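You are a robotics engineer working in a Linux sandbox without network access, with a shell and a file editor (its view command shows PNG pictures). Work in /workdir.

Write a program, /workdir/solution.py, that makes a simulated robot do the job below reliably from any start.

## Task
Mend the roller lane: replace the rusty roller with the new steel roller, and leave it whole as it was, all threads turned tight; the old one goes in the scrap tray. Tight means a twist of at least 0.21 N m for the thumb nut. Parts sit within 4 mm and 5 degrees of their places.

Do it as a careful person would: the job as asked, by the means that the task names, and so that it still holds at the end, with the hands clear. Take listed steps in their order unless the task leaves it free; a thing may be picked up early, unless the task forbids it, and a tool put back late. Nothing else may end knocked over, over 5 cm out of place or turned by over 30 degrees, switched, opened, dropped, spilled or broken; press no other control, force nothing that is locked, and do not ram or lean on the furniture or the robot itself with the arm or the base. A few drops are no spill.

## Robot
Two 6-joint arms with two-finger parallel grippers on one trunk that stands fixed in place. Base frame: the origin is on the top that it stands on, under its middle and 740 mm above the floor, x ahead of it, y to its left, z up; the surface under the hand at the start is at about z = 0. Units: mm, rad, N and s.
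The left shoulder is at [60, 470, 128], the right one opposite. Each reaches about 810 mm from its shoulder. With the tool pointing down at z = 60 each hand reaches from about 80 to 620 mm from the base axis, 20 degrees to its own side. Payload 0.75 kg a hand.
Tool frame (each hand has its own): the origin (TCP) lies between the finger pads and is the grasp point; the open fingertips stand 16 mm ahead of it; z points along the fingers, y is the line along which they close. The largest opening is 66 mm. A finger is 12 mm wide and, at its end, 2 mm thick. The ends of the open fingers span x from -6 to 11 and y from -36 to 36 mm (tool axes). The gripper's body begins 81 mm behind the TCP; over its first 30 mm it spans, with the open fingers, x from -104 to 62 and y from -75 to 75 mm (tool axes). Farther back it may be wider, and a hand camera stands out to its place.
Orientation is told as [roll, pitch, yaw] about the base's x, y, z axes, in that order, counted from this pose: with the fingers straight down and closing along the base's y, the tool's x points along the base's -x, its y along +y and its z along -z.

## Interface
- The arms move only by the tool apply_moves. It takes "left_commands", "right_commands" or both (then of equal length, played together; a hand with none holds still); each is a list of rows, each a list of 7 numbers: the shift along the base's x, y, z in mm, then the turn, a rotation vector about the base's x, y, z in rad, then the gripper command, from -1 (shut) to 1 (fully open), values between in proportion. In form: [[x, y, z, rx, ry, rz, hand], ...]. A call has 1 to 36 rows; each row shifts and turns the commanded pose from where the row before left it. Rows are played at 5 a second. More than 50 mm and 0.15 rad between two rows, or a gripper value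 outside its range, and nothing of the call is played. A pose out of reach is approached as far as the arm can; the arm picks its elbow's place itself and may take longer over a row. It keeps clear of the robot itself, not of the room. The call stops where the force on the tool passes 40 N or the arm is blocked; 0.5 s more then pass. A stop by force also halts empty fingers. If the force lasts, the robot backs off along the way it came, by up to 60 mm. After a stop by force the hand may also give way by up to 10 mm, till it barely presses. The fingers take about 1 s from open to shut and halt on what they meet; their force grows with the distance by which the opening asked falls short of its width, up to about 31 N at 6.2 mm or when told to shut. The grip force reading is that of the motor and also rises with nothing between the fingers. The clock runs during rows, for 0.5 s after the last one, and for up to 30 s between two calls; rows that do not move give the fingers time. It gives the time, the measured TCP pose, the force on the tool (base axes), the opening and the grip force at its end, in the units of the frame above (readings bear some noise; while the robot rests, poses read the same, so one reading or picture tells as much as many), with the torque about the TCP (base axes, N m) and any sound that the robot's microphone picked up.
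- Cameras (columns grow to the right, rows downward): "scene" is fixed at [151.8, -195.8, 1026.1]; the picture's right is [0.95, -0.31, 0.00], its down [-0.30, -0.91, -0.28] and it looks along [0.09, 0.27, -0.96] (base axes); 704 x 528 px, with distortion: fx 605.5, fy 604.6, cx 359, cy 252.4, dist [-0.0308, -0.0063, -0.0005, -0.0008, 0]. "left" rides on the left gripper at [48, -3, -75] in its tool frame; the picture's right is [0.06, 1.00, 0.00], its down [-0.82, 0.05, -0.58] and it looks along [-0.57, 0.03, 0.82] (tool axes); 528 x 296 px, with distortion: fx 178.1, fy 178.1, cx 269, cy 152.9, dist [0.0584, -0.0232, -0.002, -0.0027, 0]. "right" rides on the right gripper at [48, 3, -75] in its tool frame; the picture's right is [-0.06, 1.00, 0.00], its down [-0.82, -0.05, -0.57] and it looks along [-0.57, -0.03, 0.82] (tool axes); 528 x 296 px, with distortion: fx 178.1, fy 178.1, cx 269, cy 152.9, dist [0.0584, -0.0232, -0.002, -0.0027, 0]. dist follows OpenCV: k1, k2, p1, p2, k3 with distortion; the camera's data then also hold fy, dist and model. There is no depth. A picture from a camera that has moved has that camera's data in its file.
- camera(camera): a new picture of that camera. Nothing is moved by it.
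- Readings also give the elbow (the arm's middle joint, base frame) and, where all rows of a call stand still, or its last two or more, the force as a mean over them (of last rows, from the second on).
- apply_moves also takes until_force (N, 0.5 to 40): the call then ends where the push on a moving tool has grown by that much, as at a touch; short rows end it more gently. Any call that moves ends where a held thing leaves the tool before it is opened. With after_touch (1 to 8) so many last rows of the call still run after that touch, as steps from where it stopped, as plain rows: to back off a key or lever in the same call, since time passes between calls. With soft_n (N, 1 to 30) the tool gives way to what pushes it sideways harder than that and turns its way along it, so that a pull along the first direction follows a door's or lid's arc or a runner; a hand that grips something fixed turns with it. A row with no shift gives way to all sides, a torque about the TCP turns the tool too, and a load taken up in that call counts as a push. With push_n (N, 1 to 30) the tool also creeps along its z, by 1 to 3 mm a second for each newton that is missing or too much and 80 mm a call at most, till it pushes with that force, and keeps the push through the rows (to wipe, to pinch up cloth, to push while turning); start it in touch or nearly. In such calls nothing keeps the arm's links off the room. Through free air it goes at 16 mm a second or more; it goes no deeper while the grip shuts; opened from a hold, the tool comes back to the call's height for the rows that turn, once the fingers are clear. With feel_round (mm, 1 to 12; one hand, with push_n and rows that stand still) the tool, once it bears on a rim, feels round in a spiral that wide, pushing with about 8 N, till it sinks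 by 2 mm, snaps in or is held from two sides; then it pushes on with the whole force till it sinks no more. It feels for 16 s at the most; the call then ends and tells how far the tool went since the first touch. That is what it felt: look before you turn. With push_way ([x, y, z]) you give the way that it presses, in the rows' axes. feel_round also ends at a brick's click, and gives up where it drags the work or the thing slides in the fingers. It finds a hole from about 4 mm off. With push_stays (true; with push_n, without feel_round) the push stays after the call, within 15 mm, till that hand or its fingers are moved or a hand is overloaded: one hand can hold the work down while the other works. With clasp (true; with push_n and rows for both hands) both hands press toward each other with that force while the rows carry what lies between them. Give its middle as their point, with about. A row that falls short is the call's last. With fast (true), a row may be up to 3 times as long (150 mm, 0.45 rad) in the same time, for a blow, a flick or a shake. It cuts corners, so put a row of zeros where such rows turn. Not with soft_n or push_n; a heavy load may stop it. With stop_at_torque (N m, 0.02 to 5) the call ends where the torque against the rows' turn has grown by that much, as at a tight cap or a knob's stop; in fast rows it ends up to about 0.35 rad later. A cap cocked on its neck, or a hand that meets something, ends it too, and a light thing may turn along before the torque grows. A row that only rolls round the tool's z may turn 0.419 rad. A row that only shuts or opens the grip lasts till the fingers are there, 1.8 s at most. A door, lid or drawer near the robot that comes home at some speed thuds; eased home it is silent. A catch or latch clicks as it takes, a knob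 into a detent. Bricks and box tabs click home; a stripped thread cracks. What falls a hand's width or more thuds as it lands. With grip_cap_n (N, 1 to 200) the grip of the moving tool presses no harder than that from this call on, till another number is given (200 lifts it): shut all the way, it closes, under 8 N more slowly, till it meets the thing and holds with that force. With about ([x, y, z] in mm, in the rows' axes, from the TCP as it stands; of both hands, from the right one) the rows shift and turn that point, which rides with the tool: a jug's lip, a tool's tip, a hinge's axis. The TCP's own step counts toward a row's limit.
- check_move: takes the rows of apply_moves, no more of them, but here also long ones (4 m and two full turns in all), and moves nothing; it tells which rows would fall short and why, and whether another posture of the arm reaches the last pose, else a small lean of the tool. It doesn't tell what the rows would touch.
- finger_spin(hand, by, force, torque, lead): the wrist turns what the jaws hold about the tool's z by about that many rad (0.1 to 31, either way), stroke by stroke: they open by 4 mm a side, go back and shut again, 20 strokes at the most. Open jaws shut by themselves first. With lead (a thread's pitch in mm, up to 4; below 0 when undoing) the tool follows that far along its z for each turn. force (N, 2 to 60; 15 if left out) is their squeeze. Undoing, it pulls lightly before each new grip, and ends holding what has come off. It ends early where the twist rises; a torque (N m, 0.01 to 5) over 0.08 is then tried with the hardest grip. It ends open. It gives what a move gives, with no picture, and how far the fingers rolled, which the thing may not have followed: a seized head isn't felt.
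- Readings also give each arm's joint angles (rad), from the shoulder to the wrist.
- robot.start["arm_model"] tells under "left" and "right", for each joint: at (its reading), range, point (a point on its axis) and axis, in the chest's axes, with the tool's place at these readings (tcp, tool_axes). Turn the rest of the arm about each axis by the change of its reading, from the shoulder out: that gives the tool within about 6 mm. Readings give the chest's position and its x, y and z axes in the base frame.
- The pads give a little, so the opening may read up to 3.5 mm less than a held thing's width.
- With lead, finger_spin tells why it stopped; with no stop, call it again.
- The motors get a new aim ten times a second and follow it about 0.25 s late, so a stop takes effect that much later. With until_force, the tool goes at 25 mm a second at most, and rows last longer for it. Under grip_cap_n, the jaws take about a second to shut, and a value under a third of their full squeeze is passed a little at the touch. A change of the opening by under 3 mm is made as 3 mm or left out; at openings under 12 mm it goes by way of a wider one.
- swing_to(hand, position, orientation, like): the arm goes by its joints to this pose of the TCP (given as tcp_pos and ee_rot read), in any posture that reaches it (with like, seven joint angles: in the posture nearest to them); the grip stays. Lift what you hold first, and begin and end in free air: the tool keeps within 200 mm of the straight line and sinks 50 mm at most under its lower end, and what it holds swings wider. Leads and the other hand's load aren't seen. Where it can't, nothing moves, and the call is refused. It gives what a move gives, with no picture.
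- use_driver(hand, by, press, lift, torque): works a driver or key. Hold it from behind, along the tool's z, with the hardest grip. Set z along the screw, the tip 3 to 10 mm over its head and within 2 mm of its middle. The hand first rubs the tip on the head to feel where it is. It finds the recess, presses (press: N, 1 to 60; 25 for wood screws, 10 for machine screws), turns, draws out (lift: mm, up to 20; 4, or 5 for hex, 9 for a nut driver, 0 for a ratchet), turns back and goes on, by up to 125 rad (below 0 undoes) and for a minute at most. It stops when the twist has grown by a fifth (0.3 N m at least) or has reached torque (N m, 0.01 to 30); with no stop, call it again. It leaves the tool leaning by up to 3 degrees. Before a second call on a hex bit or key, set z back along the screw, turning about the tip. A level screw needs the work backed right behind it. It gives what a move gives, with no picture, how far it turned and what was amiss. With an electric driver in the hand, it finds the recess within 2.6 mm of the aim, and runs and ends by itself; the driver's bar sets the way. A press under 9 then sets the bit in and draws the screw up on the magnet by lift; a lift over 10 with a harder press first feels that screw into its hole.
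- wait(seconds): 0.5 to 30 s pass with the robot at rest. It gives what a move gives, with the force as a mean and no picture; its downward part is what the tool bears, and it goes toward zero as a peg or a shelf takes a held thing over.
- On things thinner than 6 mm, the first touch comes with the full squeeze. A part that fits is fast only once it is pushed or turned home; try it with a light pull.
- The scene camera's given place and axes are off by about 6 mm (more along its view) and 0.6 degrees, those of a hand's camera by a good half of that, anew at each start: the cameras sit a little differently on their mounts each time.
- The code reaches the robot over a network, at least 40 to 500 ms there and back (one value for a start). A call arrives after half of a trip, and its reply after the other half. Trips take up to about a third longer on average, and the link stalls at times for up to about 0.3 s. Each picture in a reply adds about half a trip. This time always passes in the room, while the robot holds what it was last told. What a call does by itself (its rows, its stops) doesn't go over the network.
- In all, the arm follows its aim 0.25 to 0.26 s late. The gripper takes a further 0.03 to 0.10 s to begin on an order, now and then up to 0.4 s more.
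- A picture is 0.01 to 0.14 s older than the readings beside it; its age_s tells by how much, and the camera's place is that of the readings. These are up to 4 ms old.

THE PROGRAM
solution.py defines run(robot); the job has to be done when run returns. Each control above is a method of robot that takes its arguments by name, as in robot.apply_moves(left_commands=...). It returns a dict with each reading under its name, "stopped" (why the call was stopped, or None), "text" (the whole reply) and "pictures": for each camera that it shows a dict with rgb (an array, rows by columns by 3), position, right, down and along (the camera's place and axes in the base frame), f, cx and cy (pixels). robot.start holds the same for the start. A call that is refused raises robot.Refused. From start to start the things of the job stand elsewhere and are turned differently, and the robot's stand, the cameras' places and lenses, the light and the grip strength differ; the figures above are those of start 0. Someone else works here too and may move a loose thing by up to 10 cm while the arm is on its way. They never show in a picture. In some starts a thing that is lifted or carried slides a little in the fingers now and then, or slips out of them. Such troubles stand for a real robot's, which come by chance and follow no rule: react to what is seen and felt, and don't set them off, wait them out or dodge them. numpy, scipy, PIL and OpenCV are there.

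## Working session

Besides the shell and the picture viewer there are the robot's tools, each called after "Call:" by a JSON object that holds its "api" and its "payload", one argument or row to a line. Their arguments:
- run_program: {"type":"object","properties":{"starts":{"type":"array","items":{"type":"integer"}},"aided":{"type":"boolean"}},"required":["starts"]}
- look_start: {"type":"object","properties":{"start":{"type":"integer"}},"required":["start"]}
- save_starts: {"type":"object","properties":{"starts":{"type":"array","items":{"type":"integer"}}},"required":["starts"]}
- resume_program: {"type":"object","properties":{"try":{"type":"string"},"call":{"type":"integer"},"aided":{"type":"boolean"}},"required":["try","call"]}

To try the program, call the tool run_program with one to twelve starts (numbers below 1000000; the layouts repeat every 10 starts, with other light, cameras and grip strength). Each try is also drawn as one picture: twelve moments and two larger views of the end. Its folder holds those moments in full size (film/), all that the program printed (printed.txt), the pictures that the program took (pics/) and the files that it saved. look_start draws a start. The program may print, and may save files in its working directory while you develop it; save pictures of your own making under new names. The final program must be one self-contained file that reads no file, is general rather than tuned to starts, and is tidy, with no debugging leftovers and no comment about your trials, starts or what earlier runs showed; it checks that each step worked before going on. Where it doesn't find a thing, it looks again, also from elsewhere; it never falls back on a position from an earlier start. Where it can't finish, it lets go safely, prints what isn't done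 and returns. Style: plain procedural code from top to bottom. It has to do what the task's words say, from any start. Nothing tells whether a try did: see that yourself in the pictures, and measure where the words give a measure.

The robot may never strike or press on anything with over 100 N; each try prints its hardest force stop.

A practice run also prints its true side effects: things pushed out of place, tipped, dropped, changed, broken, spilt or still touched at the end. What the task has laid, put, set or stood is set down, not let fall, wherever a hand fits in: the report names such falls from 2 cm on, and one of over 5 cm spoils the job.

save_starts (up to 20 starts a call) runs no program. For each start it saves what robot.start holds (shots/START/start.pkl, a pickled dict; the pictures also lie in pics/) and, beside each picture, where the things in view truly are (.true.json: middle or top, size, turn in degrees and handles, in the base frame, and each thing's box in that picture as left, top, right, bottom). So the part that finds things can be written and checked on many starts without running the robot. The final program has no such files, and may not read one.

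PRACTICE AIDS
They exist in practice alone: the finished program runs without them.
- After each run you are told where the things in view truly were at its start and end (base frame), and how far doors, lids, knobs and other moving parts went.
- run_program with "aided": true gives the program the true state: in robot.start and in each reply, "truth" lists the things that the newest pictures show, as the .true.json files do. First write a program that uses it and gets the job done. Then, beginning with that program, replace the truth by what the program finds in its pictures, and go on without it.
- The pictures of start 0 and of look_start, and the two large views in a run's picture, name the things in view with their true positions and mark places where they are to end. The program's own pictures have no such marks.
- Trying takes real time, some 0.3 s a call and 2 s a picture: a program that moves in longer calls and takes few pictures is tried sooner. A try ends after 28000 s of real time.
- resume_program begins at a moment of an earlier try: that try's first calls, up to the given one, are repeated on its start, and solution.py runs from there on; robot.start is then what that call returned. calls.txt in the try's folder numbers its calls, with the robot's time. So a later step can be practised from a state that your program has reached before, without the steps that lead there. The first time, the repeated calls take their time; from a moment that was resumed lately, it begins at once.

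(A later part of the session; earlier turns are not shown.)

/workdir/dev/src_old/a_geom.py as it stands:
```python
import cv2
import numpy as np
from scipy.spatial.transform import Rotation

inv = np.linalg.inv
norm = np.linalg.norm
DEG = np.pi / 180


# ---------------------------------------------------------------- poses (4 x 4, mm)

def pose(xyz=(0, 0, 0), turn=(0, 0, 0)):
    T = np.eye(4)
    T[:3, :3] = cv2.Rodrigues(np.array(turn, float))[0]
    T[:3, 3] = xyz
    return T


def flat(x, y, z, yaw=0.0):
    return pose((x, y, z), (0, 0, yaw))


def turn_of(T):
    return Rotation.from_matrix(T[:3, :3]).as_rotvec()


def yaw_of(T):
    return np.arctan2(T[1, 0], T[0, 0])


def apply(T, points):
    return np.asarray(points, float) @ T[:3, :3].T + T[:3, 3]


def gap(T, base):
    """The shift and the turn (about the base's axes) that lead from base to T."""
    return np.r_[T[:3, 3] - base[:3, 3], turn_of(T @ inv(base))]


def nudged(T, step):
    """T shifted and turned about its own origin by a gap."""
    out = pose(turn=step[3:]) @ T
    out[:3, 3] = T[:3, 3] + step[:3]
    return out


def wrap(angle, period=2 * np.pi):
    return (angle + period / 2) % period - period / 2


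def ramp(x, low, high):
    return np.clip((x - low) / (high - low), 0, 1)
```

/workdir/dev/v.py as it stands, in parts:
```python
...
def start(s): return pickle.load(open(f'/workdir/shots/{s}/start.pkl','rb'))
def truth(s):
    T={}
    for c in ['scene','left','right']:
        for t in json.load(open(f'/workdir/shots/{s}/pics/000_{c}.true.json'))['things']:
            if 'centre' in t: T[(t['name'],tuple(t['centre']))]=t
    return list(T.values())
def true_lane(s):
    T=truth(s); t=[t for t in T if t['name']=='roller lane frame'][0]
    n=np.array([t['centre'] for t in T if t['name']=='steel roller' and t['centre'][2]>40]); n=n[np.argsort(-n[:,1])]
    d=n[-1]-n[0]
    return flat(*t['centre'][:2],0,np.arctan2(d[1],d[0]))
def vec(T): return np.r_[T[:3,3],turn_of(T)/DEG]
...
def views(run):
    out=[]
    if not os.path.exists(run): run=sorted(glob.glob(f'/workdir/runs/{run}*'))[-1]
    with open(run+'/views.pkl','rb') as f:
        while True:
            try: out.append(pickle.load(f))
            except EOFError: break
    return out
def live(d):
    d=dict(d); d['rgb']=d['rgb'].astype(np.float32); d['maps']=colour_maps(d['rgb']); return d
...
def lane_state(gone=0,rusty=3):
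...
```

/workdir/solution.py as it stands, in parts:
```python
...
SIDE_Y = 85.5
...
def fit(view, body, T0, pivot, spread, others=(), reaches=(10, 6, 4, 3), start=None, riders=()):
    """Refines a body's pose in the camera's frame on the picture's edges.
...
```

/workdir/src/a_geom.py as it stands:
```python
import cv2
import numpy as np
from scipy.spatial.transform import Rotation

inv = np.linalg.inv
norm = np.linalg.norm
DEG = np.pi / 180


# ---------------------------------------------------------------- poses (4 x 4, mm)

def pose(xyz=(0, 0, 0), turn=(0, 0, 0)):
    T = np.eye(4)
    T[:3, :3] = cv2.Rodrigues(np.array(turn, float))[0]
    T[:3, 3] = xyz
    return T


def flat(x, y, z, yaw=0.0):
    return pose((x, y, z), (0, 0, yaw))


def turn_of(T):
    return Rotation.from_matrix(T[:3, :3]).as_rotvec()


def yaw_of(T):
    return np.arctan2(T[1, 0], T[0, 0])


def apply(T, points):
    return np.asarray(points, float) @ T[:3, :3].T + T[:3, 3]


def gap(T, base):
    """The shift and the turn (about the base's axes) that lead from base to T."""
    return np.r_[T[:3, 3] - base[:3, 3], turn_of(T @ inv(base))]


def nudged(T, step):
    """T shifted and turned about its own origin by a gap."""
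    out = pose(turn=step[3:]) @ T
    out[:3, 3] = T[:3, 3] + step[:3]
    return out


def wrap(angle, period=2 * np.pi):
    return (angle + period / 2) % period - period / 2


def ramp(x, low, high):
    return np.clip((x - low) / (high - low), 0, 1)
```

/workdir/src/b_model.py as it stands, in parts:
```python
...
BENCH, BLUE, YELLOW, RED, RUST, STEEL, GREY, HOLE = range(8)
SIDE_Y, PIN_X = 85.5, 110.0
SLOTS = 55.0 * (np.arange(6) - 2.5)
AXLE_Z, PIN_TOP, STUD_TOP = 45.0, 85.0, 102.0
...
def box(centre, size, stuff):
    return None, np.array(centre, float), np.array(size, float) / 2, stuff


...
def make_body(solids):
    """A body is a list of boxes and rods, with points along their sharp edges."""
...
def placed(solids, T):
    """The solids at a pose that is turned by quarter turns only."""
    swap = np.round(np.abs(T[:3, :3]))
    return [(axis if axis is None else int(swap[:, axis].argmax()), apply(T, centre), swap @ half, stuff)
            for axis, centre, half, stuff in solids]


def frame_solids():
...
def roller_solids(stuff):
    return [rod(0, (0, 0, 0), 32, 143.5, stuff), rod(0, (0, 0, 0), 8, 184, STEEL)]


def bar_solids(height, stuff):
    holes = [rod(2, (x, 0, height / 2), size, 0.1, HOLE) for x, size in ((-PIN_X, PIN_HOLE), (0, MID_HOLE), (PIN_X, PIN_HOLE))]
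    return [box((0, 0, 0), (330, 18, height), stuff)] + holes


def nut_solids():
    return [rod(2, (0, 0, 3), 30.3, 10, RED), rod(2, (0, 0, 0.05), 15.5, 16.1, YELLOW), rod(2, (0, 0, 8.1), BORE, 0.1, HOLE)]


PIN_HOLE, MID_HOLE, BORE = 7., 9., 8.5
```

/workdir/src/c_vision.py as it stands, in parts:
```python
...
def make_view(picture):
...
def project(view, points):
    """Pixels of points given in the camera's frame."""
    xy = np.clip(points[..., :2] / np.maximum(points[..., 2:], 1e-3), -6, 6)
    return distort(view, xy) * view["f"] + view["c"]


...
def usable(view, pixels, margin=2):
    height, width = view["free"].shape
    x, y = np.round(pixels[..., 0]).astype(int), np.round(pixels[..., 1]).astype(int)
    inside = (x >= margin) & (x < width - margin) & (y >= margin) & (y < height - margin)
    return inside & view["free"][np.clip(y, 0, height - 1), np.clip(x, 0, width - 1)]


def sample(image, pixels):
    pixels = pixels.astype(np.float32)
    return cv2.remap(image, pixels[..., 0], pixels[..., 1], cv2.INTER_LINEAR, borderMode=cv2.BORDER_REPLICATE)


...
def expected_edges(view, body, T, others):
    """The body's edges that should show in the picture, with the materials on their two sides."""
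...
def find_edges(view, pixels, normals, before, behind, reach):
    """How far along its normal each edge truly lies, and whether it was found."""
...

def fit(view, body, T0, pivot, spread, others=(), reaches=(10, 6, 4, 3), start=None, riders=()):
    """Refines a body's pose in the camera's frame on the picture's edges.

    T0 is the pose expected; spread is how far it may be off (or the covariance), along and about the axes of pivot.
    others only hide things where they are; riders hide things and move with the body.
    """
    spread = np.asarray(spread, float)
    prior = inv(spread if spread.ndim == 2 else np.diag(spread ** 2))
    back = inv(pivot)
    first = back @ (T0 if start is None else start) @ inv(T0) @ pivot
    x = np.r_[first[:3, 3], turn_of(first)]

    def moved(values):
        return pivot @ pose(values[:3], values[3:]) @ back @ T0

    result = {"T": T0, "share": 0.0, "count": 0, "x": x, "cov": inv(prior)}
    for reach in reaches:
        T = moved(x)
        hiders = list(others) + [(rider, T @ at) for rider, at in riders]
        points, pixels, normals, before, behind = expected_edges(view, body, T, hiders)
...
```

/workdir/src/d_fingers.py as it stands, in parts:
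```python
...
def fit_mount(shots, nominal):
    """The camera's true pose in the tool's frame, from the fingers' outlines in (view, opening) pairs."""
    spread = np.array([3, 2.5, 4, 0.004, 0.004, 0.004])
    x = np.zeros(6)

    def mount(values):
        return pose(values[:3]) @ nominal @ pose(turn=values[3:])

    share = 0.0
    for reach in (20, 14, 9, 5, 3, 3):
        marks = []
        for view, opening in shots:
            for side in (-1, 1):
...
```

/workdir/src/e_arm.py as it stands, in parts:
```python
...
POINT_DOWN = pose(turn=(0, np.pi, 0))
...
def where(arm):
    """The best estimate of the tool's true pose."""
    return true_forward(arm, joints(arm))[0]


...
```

View /workdir/dev/z.png

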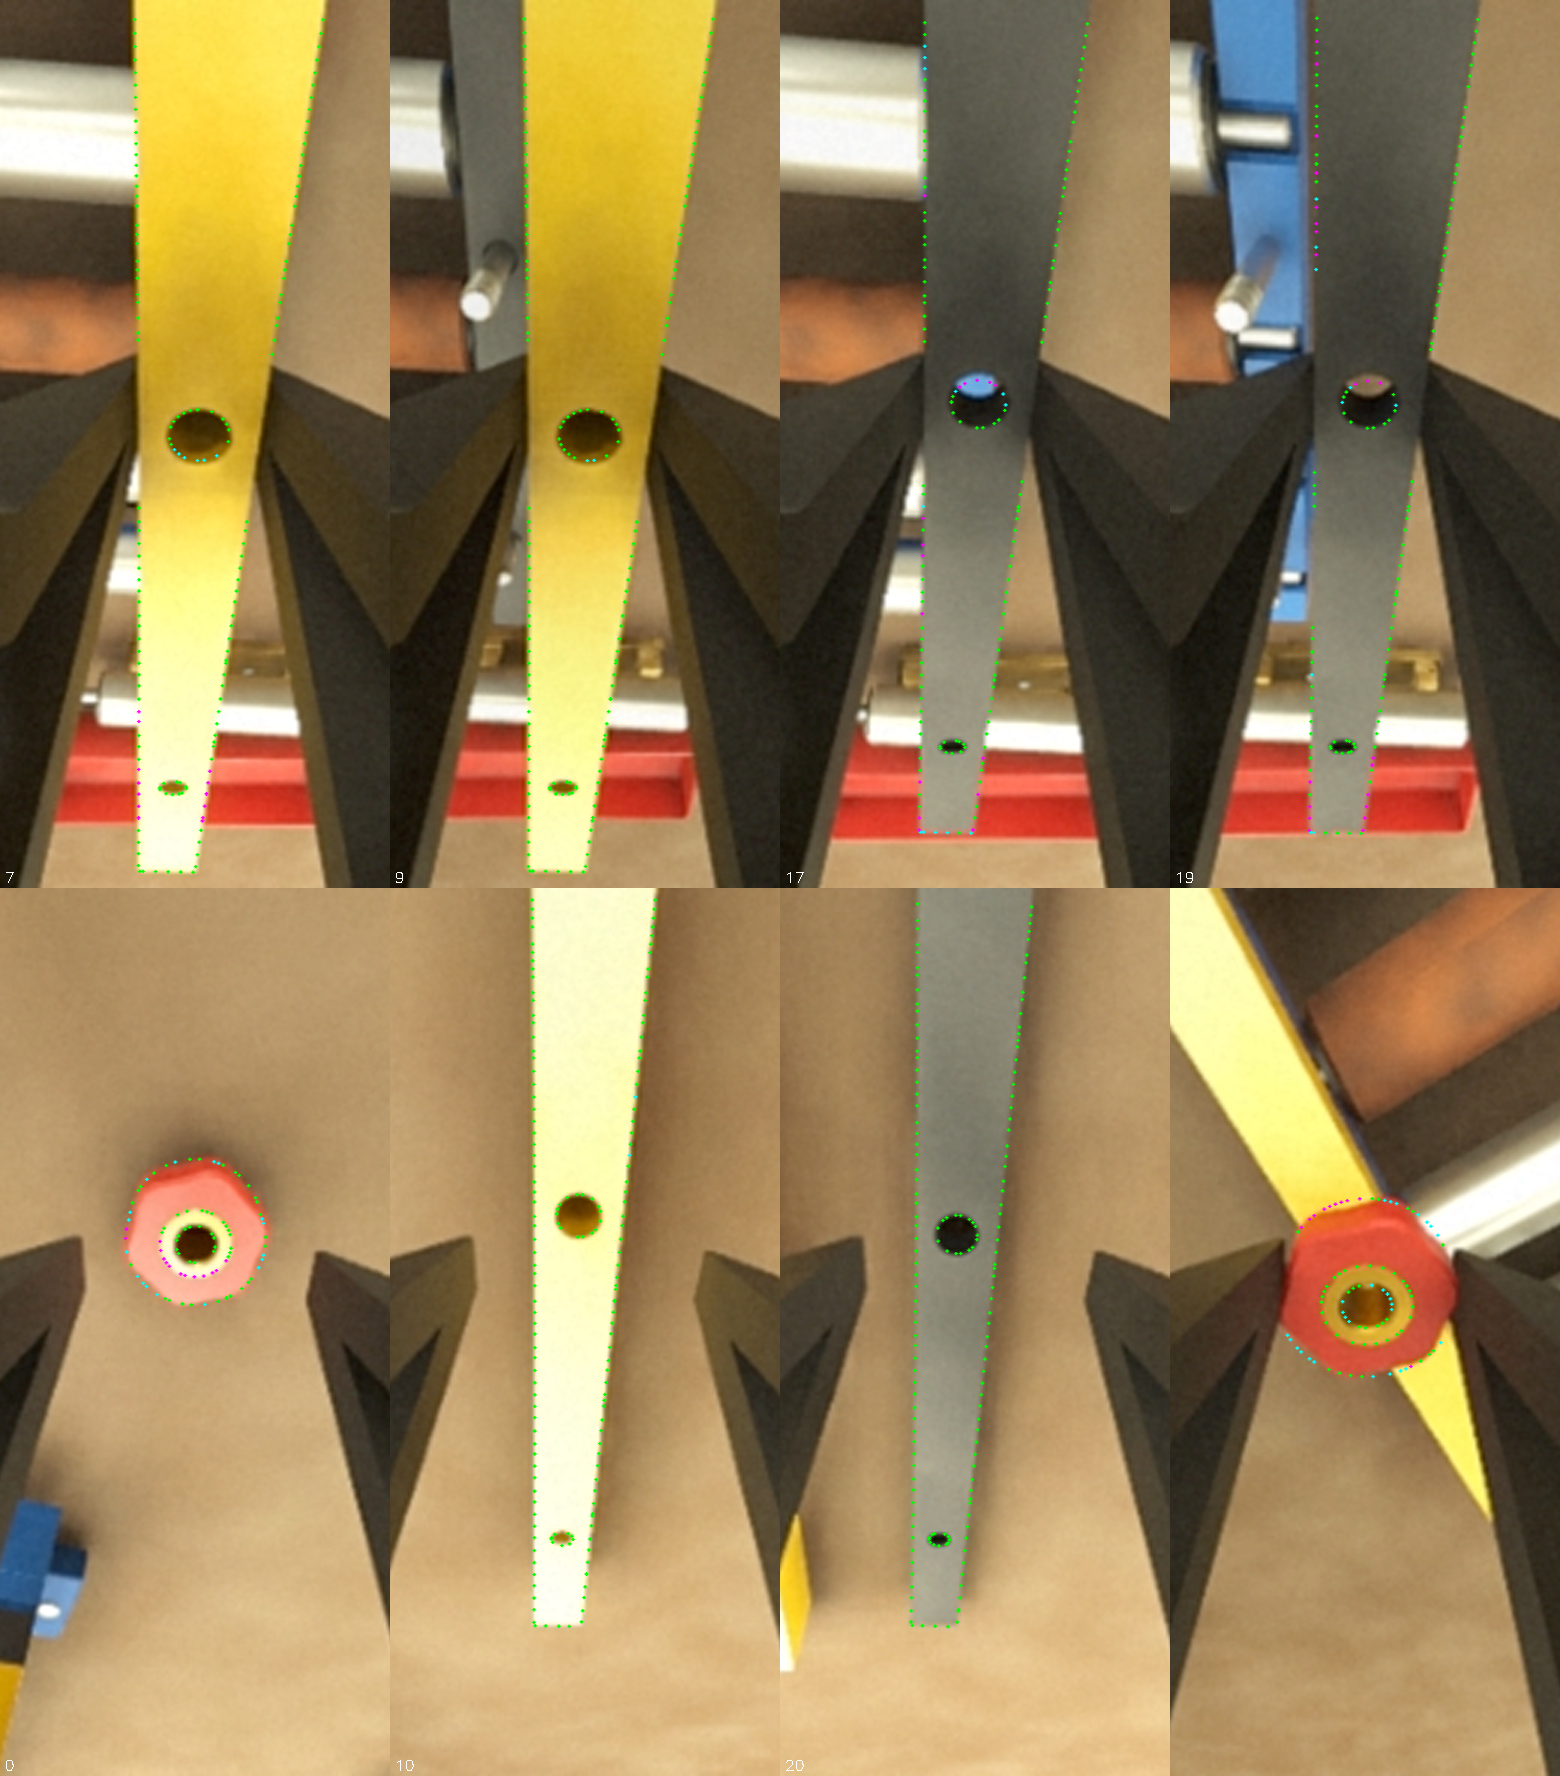

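```bash
cd /workdir; sed -i 's/^PIN_HOLE, MID_HOLE, BORE = .*/PIN_HOLE, MID_HOLE, BORE = 7., 9.6, 8./' src/b_model.py; cat > dev/z.py <<'E'
exec(open('dev/v.py').read())
V=views('008'); V7=views('007')
sp=[3,0.7,3,1*DEG,4*DEG,0.7*DEG]
for gam in (1,1.5,2.2):
  print('gamma',gam)
  L={i:live(V[i]) for i in range(28)}
  for v in L.values(): v['rgb']=(160*(v['rgb']/160)**gam).astype(np.float32)
  for i,(h,st,gz) in [(7,(26,YELLOW,11)),(9,(26,YELLOW,11)),(17,(12,GREY,12.5)),(18,(12,GREY,12.5)),(19,(12,GREY,12.5))]:
    v=L[i]; B=make_body(bar_solids(h,st)); G=inv(flat(3.8,0,gz)@POINT_DOWN); eye=inv(v['mount'])
    lane=[(lane_state(2 if i<10 else 3),eye@inv(v['tool'])@v['W'])]
    r=fit(v,B,eye@G,eye,sp,lane,reaches=(10,6,4,3))
    pts,px,nn,a,c=expected_edges(v,B,r['T'],lane); off,ok=find_edges(v,px,nn,a,c,3); hole=(a==HOLE)|(c==HOLE)
    sg=np.where(a==HOLE,1,-1)
    print(i,round(r['share'],2),r['count'],r['x']*[1,1,1,57,57,57],'hole off px',np.round((off*sg)[hole&ok&(abs(pts[:,0])<20)].mean(),2),np.round((off*sg)[hole&ok&(abs(pts[:,0])>20)].mean(),2))
  for i,(B,at) in [(0,(make_body(nut_solids()),flat(328,454,8))),(10,(make_body(bar_solids(26,YELLOW)),flat(323,567,13,1*DEG))),(20,(make_body(bar_solids(12,GREY)),flat(316,625,6,1*DEG)))]:
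    v=L[i]; eye=inv(v['tool']@v['mount']); r=fit(v,B,eye@at,eye@pose(at[:3,3]),[8,8,5,.015,.015,.05],reaches=(20,14,9,6,4,3))
    print(i,round(r['share'],2),r['count'],r['x']*[1,1,1,57,57,57])
  o=[]
  for i in (1,2,11,12,21,22,23,24,25,26,27):
    v=L[i]; B=lane_state(1 if i<5 else 2 if i<14 else 3); eye=inv(v['tool']@v['mount']); r=fit(v,B,eye@v['W'],inv(v['mount']),[3,3,3,.03,.03,.03],reaches=(6,4,3,3))
    pts,px,nn,a,c=expected_edges(v,B,r['T'],[]); off,ok=find_edges(v,px,nn,a,c,3); o.append((r['share'],np.median(np.abs(off[ok])),r['x'][2]))
  print('lane',np.round(np.mean(o,0),3).tolist())
E
python3 dev/z.py
```

```text
gamma 1
7 0.91 148 [-0.07 -0.01 -1.06 -0.05  0.02 -0.22] hole off px 0.08 -0.16
9 1.0 162 [-0.04 -0.03 -1.12 -0.07  0.07 -0.23] hole off px 0.03 -0.03
17 0.85 131 [ 0.03 -0.02  0.94  0.02  0.05  0.03] hole off px 0.37 -0.01
18 0.85 128 [-0.27 -0.01  1.25 -0.   -0.03  0.01] hole off px -0.15 -0.0
19 0.78 111 [-0.55  0.1   1.77  0.02 -0.2   0.06] hole off px -0.33 -0.01
0 0.69 59 [ 2.72 -4.45 -1.67  0.04  0.01  0.  ]
10 0.99 153 [ 5.55 -6.09 -0.43  0.02  0.4  -0.76]
20 1.0 158 [ 9.45 -5.55 -2.87 -0.    0.09 -0.51]
lane [0.715, 0.274, 0.23]
gamma 1.5
7 0.92 148 [-0.11 -0.01 -0.94 -0.05 -0.02 -0.23] hole off px 0.18 -0.05
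9 1.0 160 [-0.08 -0.03 -1.01 -0.07  0.03 -0.23] hole off px 0.15 0.08
17 0.85 132 [-0.09 -0.02  0.88  0.03  0.11  0.02] hole off px 0.34 0.18
18 0.87 131 [-0.3  -0.02  1.08 -0.    0.04  0.01] hole off px -0.01 0.17
19 0.81 116 [-0.61  0.11  1.7   0.03 -0.14  0.05] hole off px -0.08 0.15
0 0.63 54 [ 2.91 -4.8  -2.43  0.05 -0.01 -0.  ]
10 1.0 157 [ 5.7  -6.1  -0.82  0.02  0.31 -0.77]
20 1.0 159 [ 9.53 -5.55 -3.03  0.    0.03 -0.51]
lane [0.688, 0.262, 0.365]
gamma 2.2
7 0.92 144 [-0.1  -0.01 -0.82 -0.06 -0.06 -0.23] hole off px 0.32 0.03
9 1.0 161 [-0.13 -0.02 -0.82 -0.06 -0.01 -0.22] hole off px 0.3 0.19
17 0.86 133 [-0.14 -0.03  0.75  0.03  0.27  0.02] hole off px 0.37 0.34
18 0.88 132 [-0.29 -0.01  0.83 -0.    0.22  0.  ] hole off px 0.15 0.31
19 0.78 109 [-0.52  0.06  1.36  0.02  0.02  0.03] hole off px -0.22 0.31
0 0.62 51 [ 3.21 -5.22 -3.39  0.06  0.    0.  ]
10 0.98 155 [ 5.84 -6.11 -1.2   0.01  0.2  -0.79]
20 1.0 159 [ 9.67 -5.55 -3.28 -0.   -0.03 -0.5 ]
lane [0.652, 0.323, 0.6]
```

```bash
cd /workdir; cat > dev/z.py <<'E'
exec(open('dev/v.py').read())
V=views('008')
for i,(h,st,z,g) in [(k,(26,YELLOW,75,2)) for k in (1,2,3,4)]+[(k,(12,GREY,56,3)) for k in (11,12,13,14)]:
    v=live(V[i]); eye=inv(v['tool']@v['mount']); B=make_body(bar_solids(h,st)); at=flat(0,SIDE_Y,z); LB=lane_state(g)
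    r=fit(v,LB,eye@v['W'],inv(v['mount']),[3,3,3,.03,.03,.03],reaches=(6,4,3,3),riders=[(B,at)])
    T=r['T']@at
    pts,px,nn,a,c=expected_edges(v,B,T,[(LB,r['T'])]); off,ok=find_edges(v,px,nn,a,c,3); sg=np.where(a==st,1,-1); long=(abs(abs(pts[:,1])-9)<0.01)&ok
    mm=off*sg*apply(T,pts)[:,2]/178
    q=fit(v,B,T,T,[3,3,4,1*DEG,2*DEG,2*DEG],[(LB,r['T'])],reaches=(6,4,3,3))
    print(i,round(r['share'],2),r['x'][:3],'bar',round(q['share'],2),q['x']*[1,1,1,57,57,57],'edge out mm',np.median(mm[long&(pts[:,1]>0)]).round(2),np.median(mm[long&(pts[:,1]<0)]).round(2))
E
python3 dev/z.py
```

```text
1 0.72 [0.59 0.28 0.77] bar 0.86 [-0.4  -0.2   1.9   0.02  0.18 -0.18] edge out mm 0.05 0.33
2 0.67 [0.29 0.46 0.53] bar 0.84 [ 0.25 -0.38  1.15  0.02  0.19 -0.19] edge out mm -0.23 0.35
3 0.63 [0.12 0.26 0.09] bar 0.8 [ 0.34 -0.31  0.23  0.01 -0.06 -0.18] edge out mm -0.23 0.22
4 0.69 [ 0.34  0.01 -0.02] bar 0.74 [ 0.47  0.21  0.5  -0.   -0.07 -0.22] edge out mm 0.35 -0.28
11 0.74 [0.29 0.12 0.63] bar 0.75 [ 0.17  0.14  0.7  -0.   -0.14 -0.04] edge out mm 0.21 -0.07
12 0.68 [0.21 0.03 0.41] bar 0.7 [ 0.38  0.14  0.05 -0.   -0.06 -0.09] edge out mm 0.13 -0.12
13 0.51 [-0.12 -0.17 -0.13] bar 0.62 [-0.01  0.18 -0.36 -0.01 -0.35  0.01] edge out mm 0.16 -0.2
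14 0.55 [-0.2   0.31 -0.42] bar 0.65 [ 0.68  0.77 -0.34  0.01 -0.29  0.02] edge out mm 0.72 -0.8
```

```bash
cd /workdir; python3 - <<'E'
s=open('/workdir/src/b_model.py').read()
s=s.replace("((-PIN_X, PIN_HOLE), (0, MID_HOLE), (PIN_X, PIN_HOLE))","((-PIN_X, 7), (0, 9.6), (PIN_X, 7))").replace("(0, 0, 8.1), BORE,","(0, 0, 8.1), 8,")
s=s[:s.index('PIN_HOLE, MID_HOLE')]+'''def make_thing(name, solids, **facts):
    """at is the thing's pose in the room; place is its pose in the lane's frame while it sits there."""
    body = make_body(solids)
    return {"name": name, "body": body, "half": np.abs(body["points"]).max(0), "at": None, "place": None, **facts}


def make_roller(name, stuff):
    return make_thing(name, roller_solids(stuff), kind="roller", width=32, hold=flat(2, 0, 8))


def make_bar(name, height, stuff, home):
    return make_thing(name, bar_solids(height, stuff), kind="bar", width=18, hold=flat(3.8, 0, 18.5 - height / 2 + (height > 20) * 4),
                      home=home, place=home)


def make_nut(name, home):
    return make_thing(name, nut_solids(), kind="nut", width=30, hold=flat(0, 0, 11.5), home=home, place=home)

'''
open('/workdir/src/b_model.py','w').write(s)
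s=open('/workdir/src/a_geom.py').read()
s=s.replace('''def wrap(''','''def raised(T, height):
    return pose((0, 0, height)) @ T


def levelled(T):
    return flat(*T[:3, 3], yaw_of(T))


def wrap(''')
open('/workdir/src/a_geom.py','w').write(s)
s=open('/workdir/src/c_vision.py').read()
s=s.replace('''def fit(view, body, T0, pivot, spread, others=(), reaches=(10, 6, 4, 3), start=None, riders=()):''','''def fit(view, body, T0, pivot, spread, others=(), reaches=(10, 6, 4, 3), riders=()):''')
s=s.replace('''    first = back @ (T0 if start is None else start) @ inv(T0) @ pivot
    x = np.r_[first[:3, 3], turn_of(first)]
''','''    x = np.zeros(6)
''')
s+='''
def from_above(view, image, grid, height):
    """A picture's values at the places of a level grid, and which of those the picture shows."""
    seen = apply(inv(view["T"]), np.dstack([grid, np.full(grid.shape[:2], height)]))
    pixels = project(view, seen)
    shown = usable(view, pixels) & (seen[..., 2] > 0.3 * norm(seen, axis=2))
    return sample(image, pixels), shown.astype(np.float32)


def square_grid(centre, cells, size):
    steps = size * np.arange(-cells, cells + 1)
    return np.dstack(np.meshgrid(centre[0] + steps, centre[1] + steps))


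def top_view(body, grid):
    """Material and height of the body, seen from straight above, at the places of a grid in its frame."""
    material, top = np.full(grid.shape[:-1], BENCH), np.full(grid.shape[:-1], -np.inf)
    for axis, centre, half, stuff in body["solids"]:
        off = np.abs(grid - centre[:2]) / half[:2]
        hit = ((norm(off, axis=-1) if axis == 2 else off.max(-1)) <= 1) & (top < centre[2] + half[2])
        material[hit], top[hit] = stuff, centre[2] + half[2]
    return material, top


def search(view, thing, near, radius, turns, taken=()):
    """Looks for a thing that lies level within a radius of a pose, turned by one of the turns.

    Returns the best pose and its score, 1 for a perfect match. Places near those taken are left out.
    """
    size = 2.0 if thing["half"][1] < 40 else 3.0
    cells, reach = int((norm(thing["half"][:2]) + 24) / size), int(radius / size)
    material, _ = top_view(thing["body"], square_grid((0, 0), cells, size))
    layers = []
    for stuff in set(range(BLUE, HOLE)) & set(material.ravel()):
        inside = np.float32(material == stuff)
        if inside.sum() > 0.08 * (material != BENCH).sum() and (stuff != YELLOW or thing["kind"] != "nut"):
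            away = size * cv2.distanceTransform(np.uint8(material != stuff), cv2.DIST_L2, 3)
            height = near[2, 3] + np.median([centre[2] for _, centre, _, other in thing["body"]["solids"] if other == stuff])
            value, shown = from_above(view, view["maps"][stuff], square_grid(near[:2, 3], cells + reach, size), height)
            ring = np.float32((away > 8) & (away < 22))
            layers += [(shown * (1.5 * value - 0.5), inside / inside.sum()), (-shown * value, ring / ring.sum())]
    places = square_grid(near[:2, 3], reach, size)
    cost = 0.05 * norm(places - near[:2, 3], axis=2) / radius
    for point, width in taken:
        cost[norm(places - point, axis=2) < width] = 9
    best = (near, -9.0)
    for turn in turns:
        yaw = yaw_of(near) + turn
        M = cv2.getRotationMatrix2D((cells, cells), -yaw / DEG, 1)
        score = sum(cv2.matchTemplate(image, cv2.warpAffine(mask, M, mask.shape), cv2.TM_CCORR) for image, mask in layers)
        score = 2 * score / len(layers) - cost
        row, column = np.unravel_index(score.argmax(), score.shape)
        if score[row, column] > best[1]:
            best = (flat(*places[row, column], near[2, 3], yaw), float(score[row, column]))
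    return best

'''
open('/workdir/src/c_vision.py','w').write(s)
E
cat > dev/z.py <<'E'
exec(open('dev/v.py').read())
def lane_thing():
    solids=frame_solids()
    for k,x in enumerate(SLOTS): solids+=placed(roller_solids(STEEL),flat(x,0,AXLE_Z,np.pi/2))
    for y in (-SIDE_Y,SIDE_Y): solids+=placed(bar_solids(12,GREY),flat(0,y,56))+placed(bar_solids(26,YELLOW),flat(0,y,75))+placed(nut_solids(),flat(0,y,96))
    return make_thing('lane',solids,kind='lane')
lane=lane_thing(); spare=make_roller('s',STEEL); tray=make_thing('t',[box((0,0,0),(230,100,35),RED)],kind='tray')
for s in range(20):
    v=make_view(start(s)['pictures']['scene']); W=true_lane(s); t=time.time()
    T,sc=search(v,lane,flat(330,0,0,-np.pi/2),550,np.arange(-90,90,4)*DEG); t1=time.time()-t
    eye=inv(v['T']); r=fit(v,lane['body'],eye@T,eye@T,[15,15,9,.01,.01,.07],reaches=(8,5,4,3))
    F=v['T']@r['T']; L=flat(*F[:2,3],0,yaw_of(F)); v['T']=L@inv(r['T'])
    rust=[sample(v['maps'][RUST],project(v,apply(inv(v['T'])@L,[[[x,y,AXLE_Z+8] for y in range(-50,51,5)]]))).mean() for x in SLOTS]
    taken=[(apply(L,(x,0,0))[:2],70) for x in SLOTS]
    S,ss=search(v,spare,flat(300,0,30,0),450,np.arange(-90,90,6)*DEG,taken)
    Y,sy=search(v,tray,flat(300,0,20,0),550,np.arange(-90,90,6)*DEG)
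    tt=[q for q in truth(s)+truth((s+10)%20) if q['name']=='scrap tray'][0]
    print(s,'%.2f'%sc,(vec(T)-vec(W))[[0,1,5]],'fit %.2f %d'%(r['share'],r['count']),(vec(F)-vec(W)),np.round(rust,1),'spare %.2f'%ss,vec(S)[[0,1,5]],'tray %.2f'%sy,vec(Y)[:2]-tt['centre'][:2],round(wrap(vec(Y)[5]-tt['yaw']-90,180)),'%.1f %.1f'%(t1,time.time()-t))
E
python3 dev/z.py
```

```text
0 0.49 [-10.    -5.    -0.54] fit 0.72 453 [-10.19  -5.91   3.12  -0.21   0.01   0.05] [0. 0. 0. 1. 0. 0.] spare 0.31 [596. -16. -90.] tray 0.84 [-3. -7.] 3 1.2 1.7
1 0.55 [15.   -5.   -1.13] fit 0.76 376 [17.1  -5.76 -1.92  0.19 -0.07 -0.31] [0. 0. 0. 1. 0. 0.] spare 0.50 [372. -82.   0.] tray 0.95 [20. -7.] -1 1.2 1.7Traceback (most recent call last):
  File "/workdir/dev/z.py", line 17, in <module>
    tt=[q for q in truth(s)+truth((s+10)%20) if q['name']=='scrap tray'][0]
       ~~~~~~~~~~~~~~~~~~~~~~~~~~~~~~~~~~~~~~~~~~~~~~~~~~~~~~~~~~~~~~~~~^^^
IndexError: list index out of range
```

```bash
cd /workdir; sed -i "s/    tt=\[q for q in truth(s).*/    tt=([q for q in truth(s)+truth((s+10)%20) if q['name']=='scrap tray']+[dict(centre=[467,-214],yaw=-96)])[0]/" dev/z.py; python3 dev/z.py
```

```text
0 0.49 [-10.    -5.    -0.54] fit 0.72 453 [-10.19  -5.91   3.12  -0.21   0.01   0.05] [0. 0. 0. 1. 0. 0.] spare 0.31 [596. -16. -90.] tray 0.84 [-3. -7.] 3 1.1 1.6
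1 0.55 [15.   -5.   -1.13] fit 0.76 376 [17.1  -5.76 -1.92  0.19 -0.07 -0.31] [0. 0. 0. 1. 0. 0.] spare 0.50 [372. -82.   0.] tray 0.95 [20. -7.] -1 1.1 1.6
2 0.36 [ 1.   10.   -0.99] fit 0.64 483 [0.64 9.39 0.51 0.21 0.4  0.1 ] [0. 0. 0. 1. 0. 0.] spare 0.48 [356. -68.   0.] tray 0.96 [7. 7.] 0 1.1 1.6
3 0.24 [4.   1.   1.18] fit 0.74 386 [ 3.4  -3.54  1.92  0.15 -0.15  0.25] [0. 0. 0. 1. 0. 0.] spare 0.62 [482. 136. -90.] tray 0.79 [11.  7.] -1 1.1 1.7
4 0.54 [ -1.   -21.    -1.86] fit 0.87 483 [  3.62 -16.3  -14.18  -0.53  -0.07  -0.02] [0. 0. 0. 1. 0. 0.] spare 0.55 [260. -92.   0.] tray 0.95 [-71.   4.] 12 1.1 1.7
5 0.55 [-1.    0.    1.94] fit 0.88 618 [-1.67  0.69  5.73  0.   -0.07  0.53] [0. 0. 0. 1. 0. 0.] spare 0.52 [258. -76.   0.] tray 0.95 [ 4. -2.] 1 1.1 1.6
6 0.39 [-1.   -6.   -0.16] fit 0.78 577 [ -2.03 -11.93   2.99  -0.04  -0.41  -0.05] [0. 0. 0. 1. 0. 0.] spare 0.55 [356. -88.   0.] tray 0.93 [  3. -12.] -2 1.1 1.6
7 0.60 [-3.    9.    0.96] fit 0.81 442 [-2.75  6.82  4.93  0.25  0.27  0.2 ] [0. 0. 0. 1. 0. 0.] spare 0.45 [356. -70.   0.] tray 0.98 [0. 6.] 1 1.3 1.8
8 0.51 [ 1.   13.    1.74] fit 0.81 448 [ 0.21 10.05 11.76  0.31  0.41  0.26] [0. 0. 0. 1. 0. 0.] spare 0.50 [472. 204. -84.] tray 0.97 [ 5. 10.] 2 1.2 1.8
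9 0.21 [ 8.   24.    0.75] fit 0.81 414 [ 7.48 26.44  3.89  0.16  0.06  0.21] [0.  0.  0.  0.9 0.  0. ] spare 0.49 [ 616. -124.  -48.] tray 0.68 [14. 14.] 5 1.2 1.7
10 0.61 [ -1.   -11.    -0.54] fit 0.82 581 [ -1.22 -12.06   0.57  -0.31  -0.07  -0.87] [0. 0. 0. 1. 0. 0.] spare 0.24 [610. -44. -84.] tray 0.34 [-72.   2.] -3 1.2 1.7
11 0.58 [12.    4.   -1.13] fit 0.78 525 [12.32  2.09  4.87  0.14 -0.38  0.15] [0. 0. 0. 1. 0. 0.] spare 0.45 [370. -74.   0.] tray 0.97 [17.  2.] -1 1.2 1.7
12 0.28 [ 7.    7.   -0.99] fit 0.69 334 [ 7.18  2.43 -0.35  0.01 -0.25  0.38] [0. 0. 0. 1. 0. 0.] spare 0.64 [366. -72.   0.] tray 0.54 [13.  7.] 6 1.2 1.7
13 0.59 [-8.    1.    1.18] fit 0.86 491 [-7.98  2.78 -0.76 -0.06  0.47 -0.33] [0. 0. 0. 1. 0. 0.] spare 0.50 [246. -74.   0.] tray 0.97 [-7.  1.] -1 1.2 1.7
14 0.32 [-7.    0.    2.14] fit 0.73 518 [ -0.46  -2.72 -13.4   -0.09   0.59   0.62] [0. 0. 0. 1. 0. 0.] spare 0.63 [262. -82.   0.] tray 0.66 [-65.   7.] 12 1.2 1.7
15 0.51 [-4.    0.    1.94] fit 0.79 453 [-4.25 -0.65  2.95 -0.11  0.06  0.5 ] [0. 0. 0. 1. 0. 0.] spare 0.45 [254. -78.   0.] tray 0.93 [ 1. -2.] 1 1.2 1.7
16 0.56 [ 8.    3.   -0.16] fit 0.80 419 [10.05  3.76  0.25  0.38 -0.15  0.09] [0. 0. 0. 1. 0. 0.] spare 0.41 [368. -72.   0.] tray 0.96 [15.  3.] -2 1.2 1.7
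17 0.59 [-9.   -9.    0.96] fit 0.76 357 [-7.74 -7.15 -2.7  -0.07 -0.06  0.02] [0. 0. 0. 1. 0. 0.] spare 0.39 [348. -84.   0.] tray 0.97 [-6. -9.] 1 1.2 1.8
18 0.49 [-2.   -5.   -2.26] fit 0.85 422 [  3.    -1.56 -13.93   0.29   0.01  -0.41] [0. 0. 0. 1. 0. 0.] spare 0.45 [256. -76.   0.] tray 0.96 [ 2. -2.] 2 1.2 1.7
19 0.32 [ 2.   -3.    0.75] fit 0.68 346 [-1.54 -7.54  8.14  0.01 -0.27  0.29] [0. 0. 0. 1. 0. 0.] spare 0.41 [356. -86.   0.] tray 0.98 [  2. -10.] -1 1.2 1.7
```

```bash
cd /workdir; python3 - <<'E'
s=open('/workdir/src/c_vision.py').read()
s=s.replace('''def search(view''','''def depth_in(mask, size):
    """How far each cell lies inside a mask, in mm."""
    return size * cv2.distanceTransform(np.uint8(mask), cv2.DIST_L2, 5)


def search(view''')
s=s.replace('''    layers = []
''','''    grid = square_grid(near[:2, 3], cells + reach, size)
    value, shown = from_above(view, view["maps"][BENCH] + view["maps"][RED], grid, near[2, 3])
    foreign = cv2.blur(shown * (1 - value), (7, 7)) > 0.4
    alone = (depth_in(depth_in(foreign, size) < 55, size) > 62) | (thing["kind"] == "lane")
    layers = []
''')
s=s.replace('''away = size * cv2.distanceTransform(np.uint8(material != stuff), cv2.DIST_L2, 3)''','''away = depth_in(material != stuff, size)''')
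s=s.replace('''square_grid(near[:2, 3], cells + reach, size), height)''','''grid, height)''')
s=s.replace('''(shown * (1.5 * value - 0.5), inside''','''(shown * (1.5 * (value * alone) - 0.5), inside''')
open('/workdir/src/c_vision.py','w').write(s)
E
sed -i "s/    Y,sy=search/    S2,ss2=search(v,spare,flat(300,0,30,0),450,np.arange(-90,90,6)*DEG,taken+[(np.array([S[0,3]+k,S[1,3]]),50) for k in (-100,-50,0,50,100)]); eye=inv(v['T']); q=fit(v,spare['body'],eye@S,eye@S,[6,6,6,.01,.01,.1],reaches=(5,4,3))\n    Y,sy=search/; s/    print(s,.*/    print(s,'spare %.2f'%ss,vec(S)[[0,1,5]],'fit %.2f'%q['share'],q['x'][:3],'next %.2f'%ss2,vec(S2)[[0,1,5]],'tray %.2f'%sy,'%.1f %.1f'%(t1,time.time()-t))/" dev/z.py; python3 dev/z.py
```

```text
0 spare 0.20 [346. -80.   0.] fit 0.30 [-0.76 -3.6  -0.91] next 0.09 [122. 240.  -6.] tray 0.82 1.2 2.1
1 spare 0.50 [372. -82.   0.] fit 0.57 [ 0.38 -1.2  -0.61] next 0.14 [412. 314. -24.] tray 0.96 1.1 2.1
2 spare 0.48 [356. -68.   0.] fit 0.46 [ 0.42  0.68 -1.49] next 0.12 [-18. -24.  12.] tray 0.96 1.1 2.1
3 spare 0.61 [262. -78.   0.] fit 0.51 [-2.15 -0.61 -2.18] next 0.20 [ 18. -46.   0.] tray 0.78 1.1 2.0
4 spare 0.55 [260. -92.   0.] fit 0.62 [-0.06 -0.49 -1.32] next 0.19 [264. 258.  24.] tray 0.95 1.2 2.1
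5 spare 0.52 [258. -76.   0.] fit 0.59 [-1.44 -0.53 -2.03] next 0.39 [ 720. -398.  -90.] tray 0.95 1.2 2.1
6 spare 0.55 [356. -88.   0.] fit 0.48 [-1.7  -0.47 -1.79] next 0.17 [-28. -58.   6.] tray 0.93 1.3 2.2
7 spare 0.45 [356. -70.   0.] fit 0.47 [-1.72  0.54 -1.85] next 0.15 [306.  64.   0.] tray 0.98 1.2 2.2
8 spare 0.45 [258. -66.   0.] fit 0.52 [-0.09 -1.75 -1.15] next 0.14 [362. 386.   0.] tray 0.97 1.2 2.1
9 spare 0.46 [364.  54. -48.] fit 0.17 [1.05 2.7  0.55] next 0.45 [368. -56.   0.] tray 0.68 1.2 2.3
10 spare 0.14 [370. -88.   6.] fit 0.41 [-2.75  1.61 -1.72] next 0.10 [272. 218.   0.] tray 0.30 1.3 2.3
11 spare 0.45 [370. -74.   0.] fit 0.54 [-0.01 -1.71 -1.14] next 0.12 [408. 326. -18.] tray 0.97 1.2 2.2
12 spare 0.64 [366. -72.   0.] fit 0.52 [-0.81 -0.66 -2.45] next -0.04 [ 118. -356.  -30.] tray 0.52 1.2 2.2
13 spare 0.50 [246. -74.   0.] fit 0.72 [-0.63 -0.18 -1.93] next 0.11 [318. 320.  12.] tray 0.97 1.3 2.3
14 spare 0.63 [262. -82.   0.] fit 0.49 [-2.64  2.82 -4.7 ] next 0.18 [290. 204.  24.] tray 0.66 1.4 2.3
15 spare 0.45 [254. -78.   0.] fit 0.53 [-0.08 -1.12 -0.74] next 0.10 [334. 314.  18.] tray 0.93 1.2 2.1
16 spare 0.41 [368. -72.   0.] fit 0.46 [-1.15 -1.58 -1.08] next 0.12 [336.  94. -12.] tray 0.96 1.2 2.1
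17 spare 0.39 [348. -84.   0.] fit 0.48 [ 0.09  0.14 -0.89] next 0.11 [296. 272.   0.] tray 0.97 1.3 2.2
18 spare 0.45 [256. -76.   0.] fit 0.58 [-0.09 -2.59 -0.89] next 0.10 [366. 374.   0.] tray 0.96 1.1 2.1
19 spare 0.41 [356. -86.   0.] fit 0.69 [-0.3  -0.09 -1.11] next 0.12 [504. 428. -24.] tray 0.98 1.2 2.1
```

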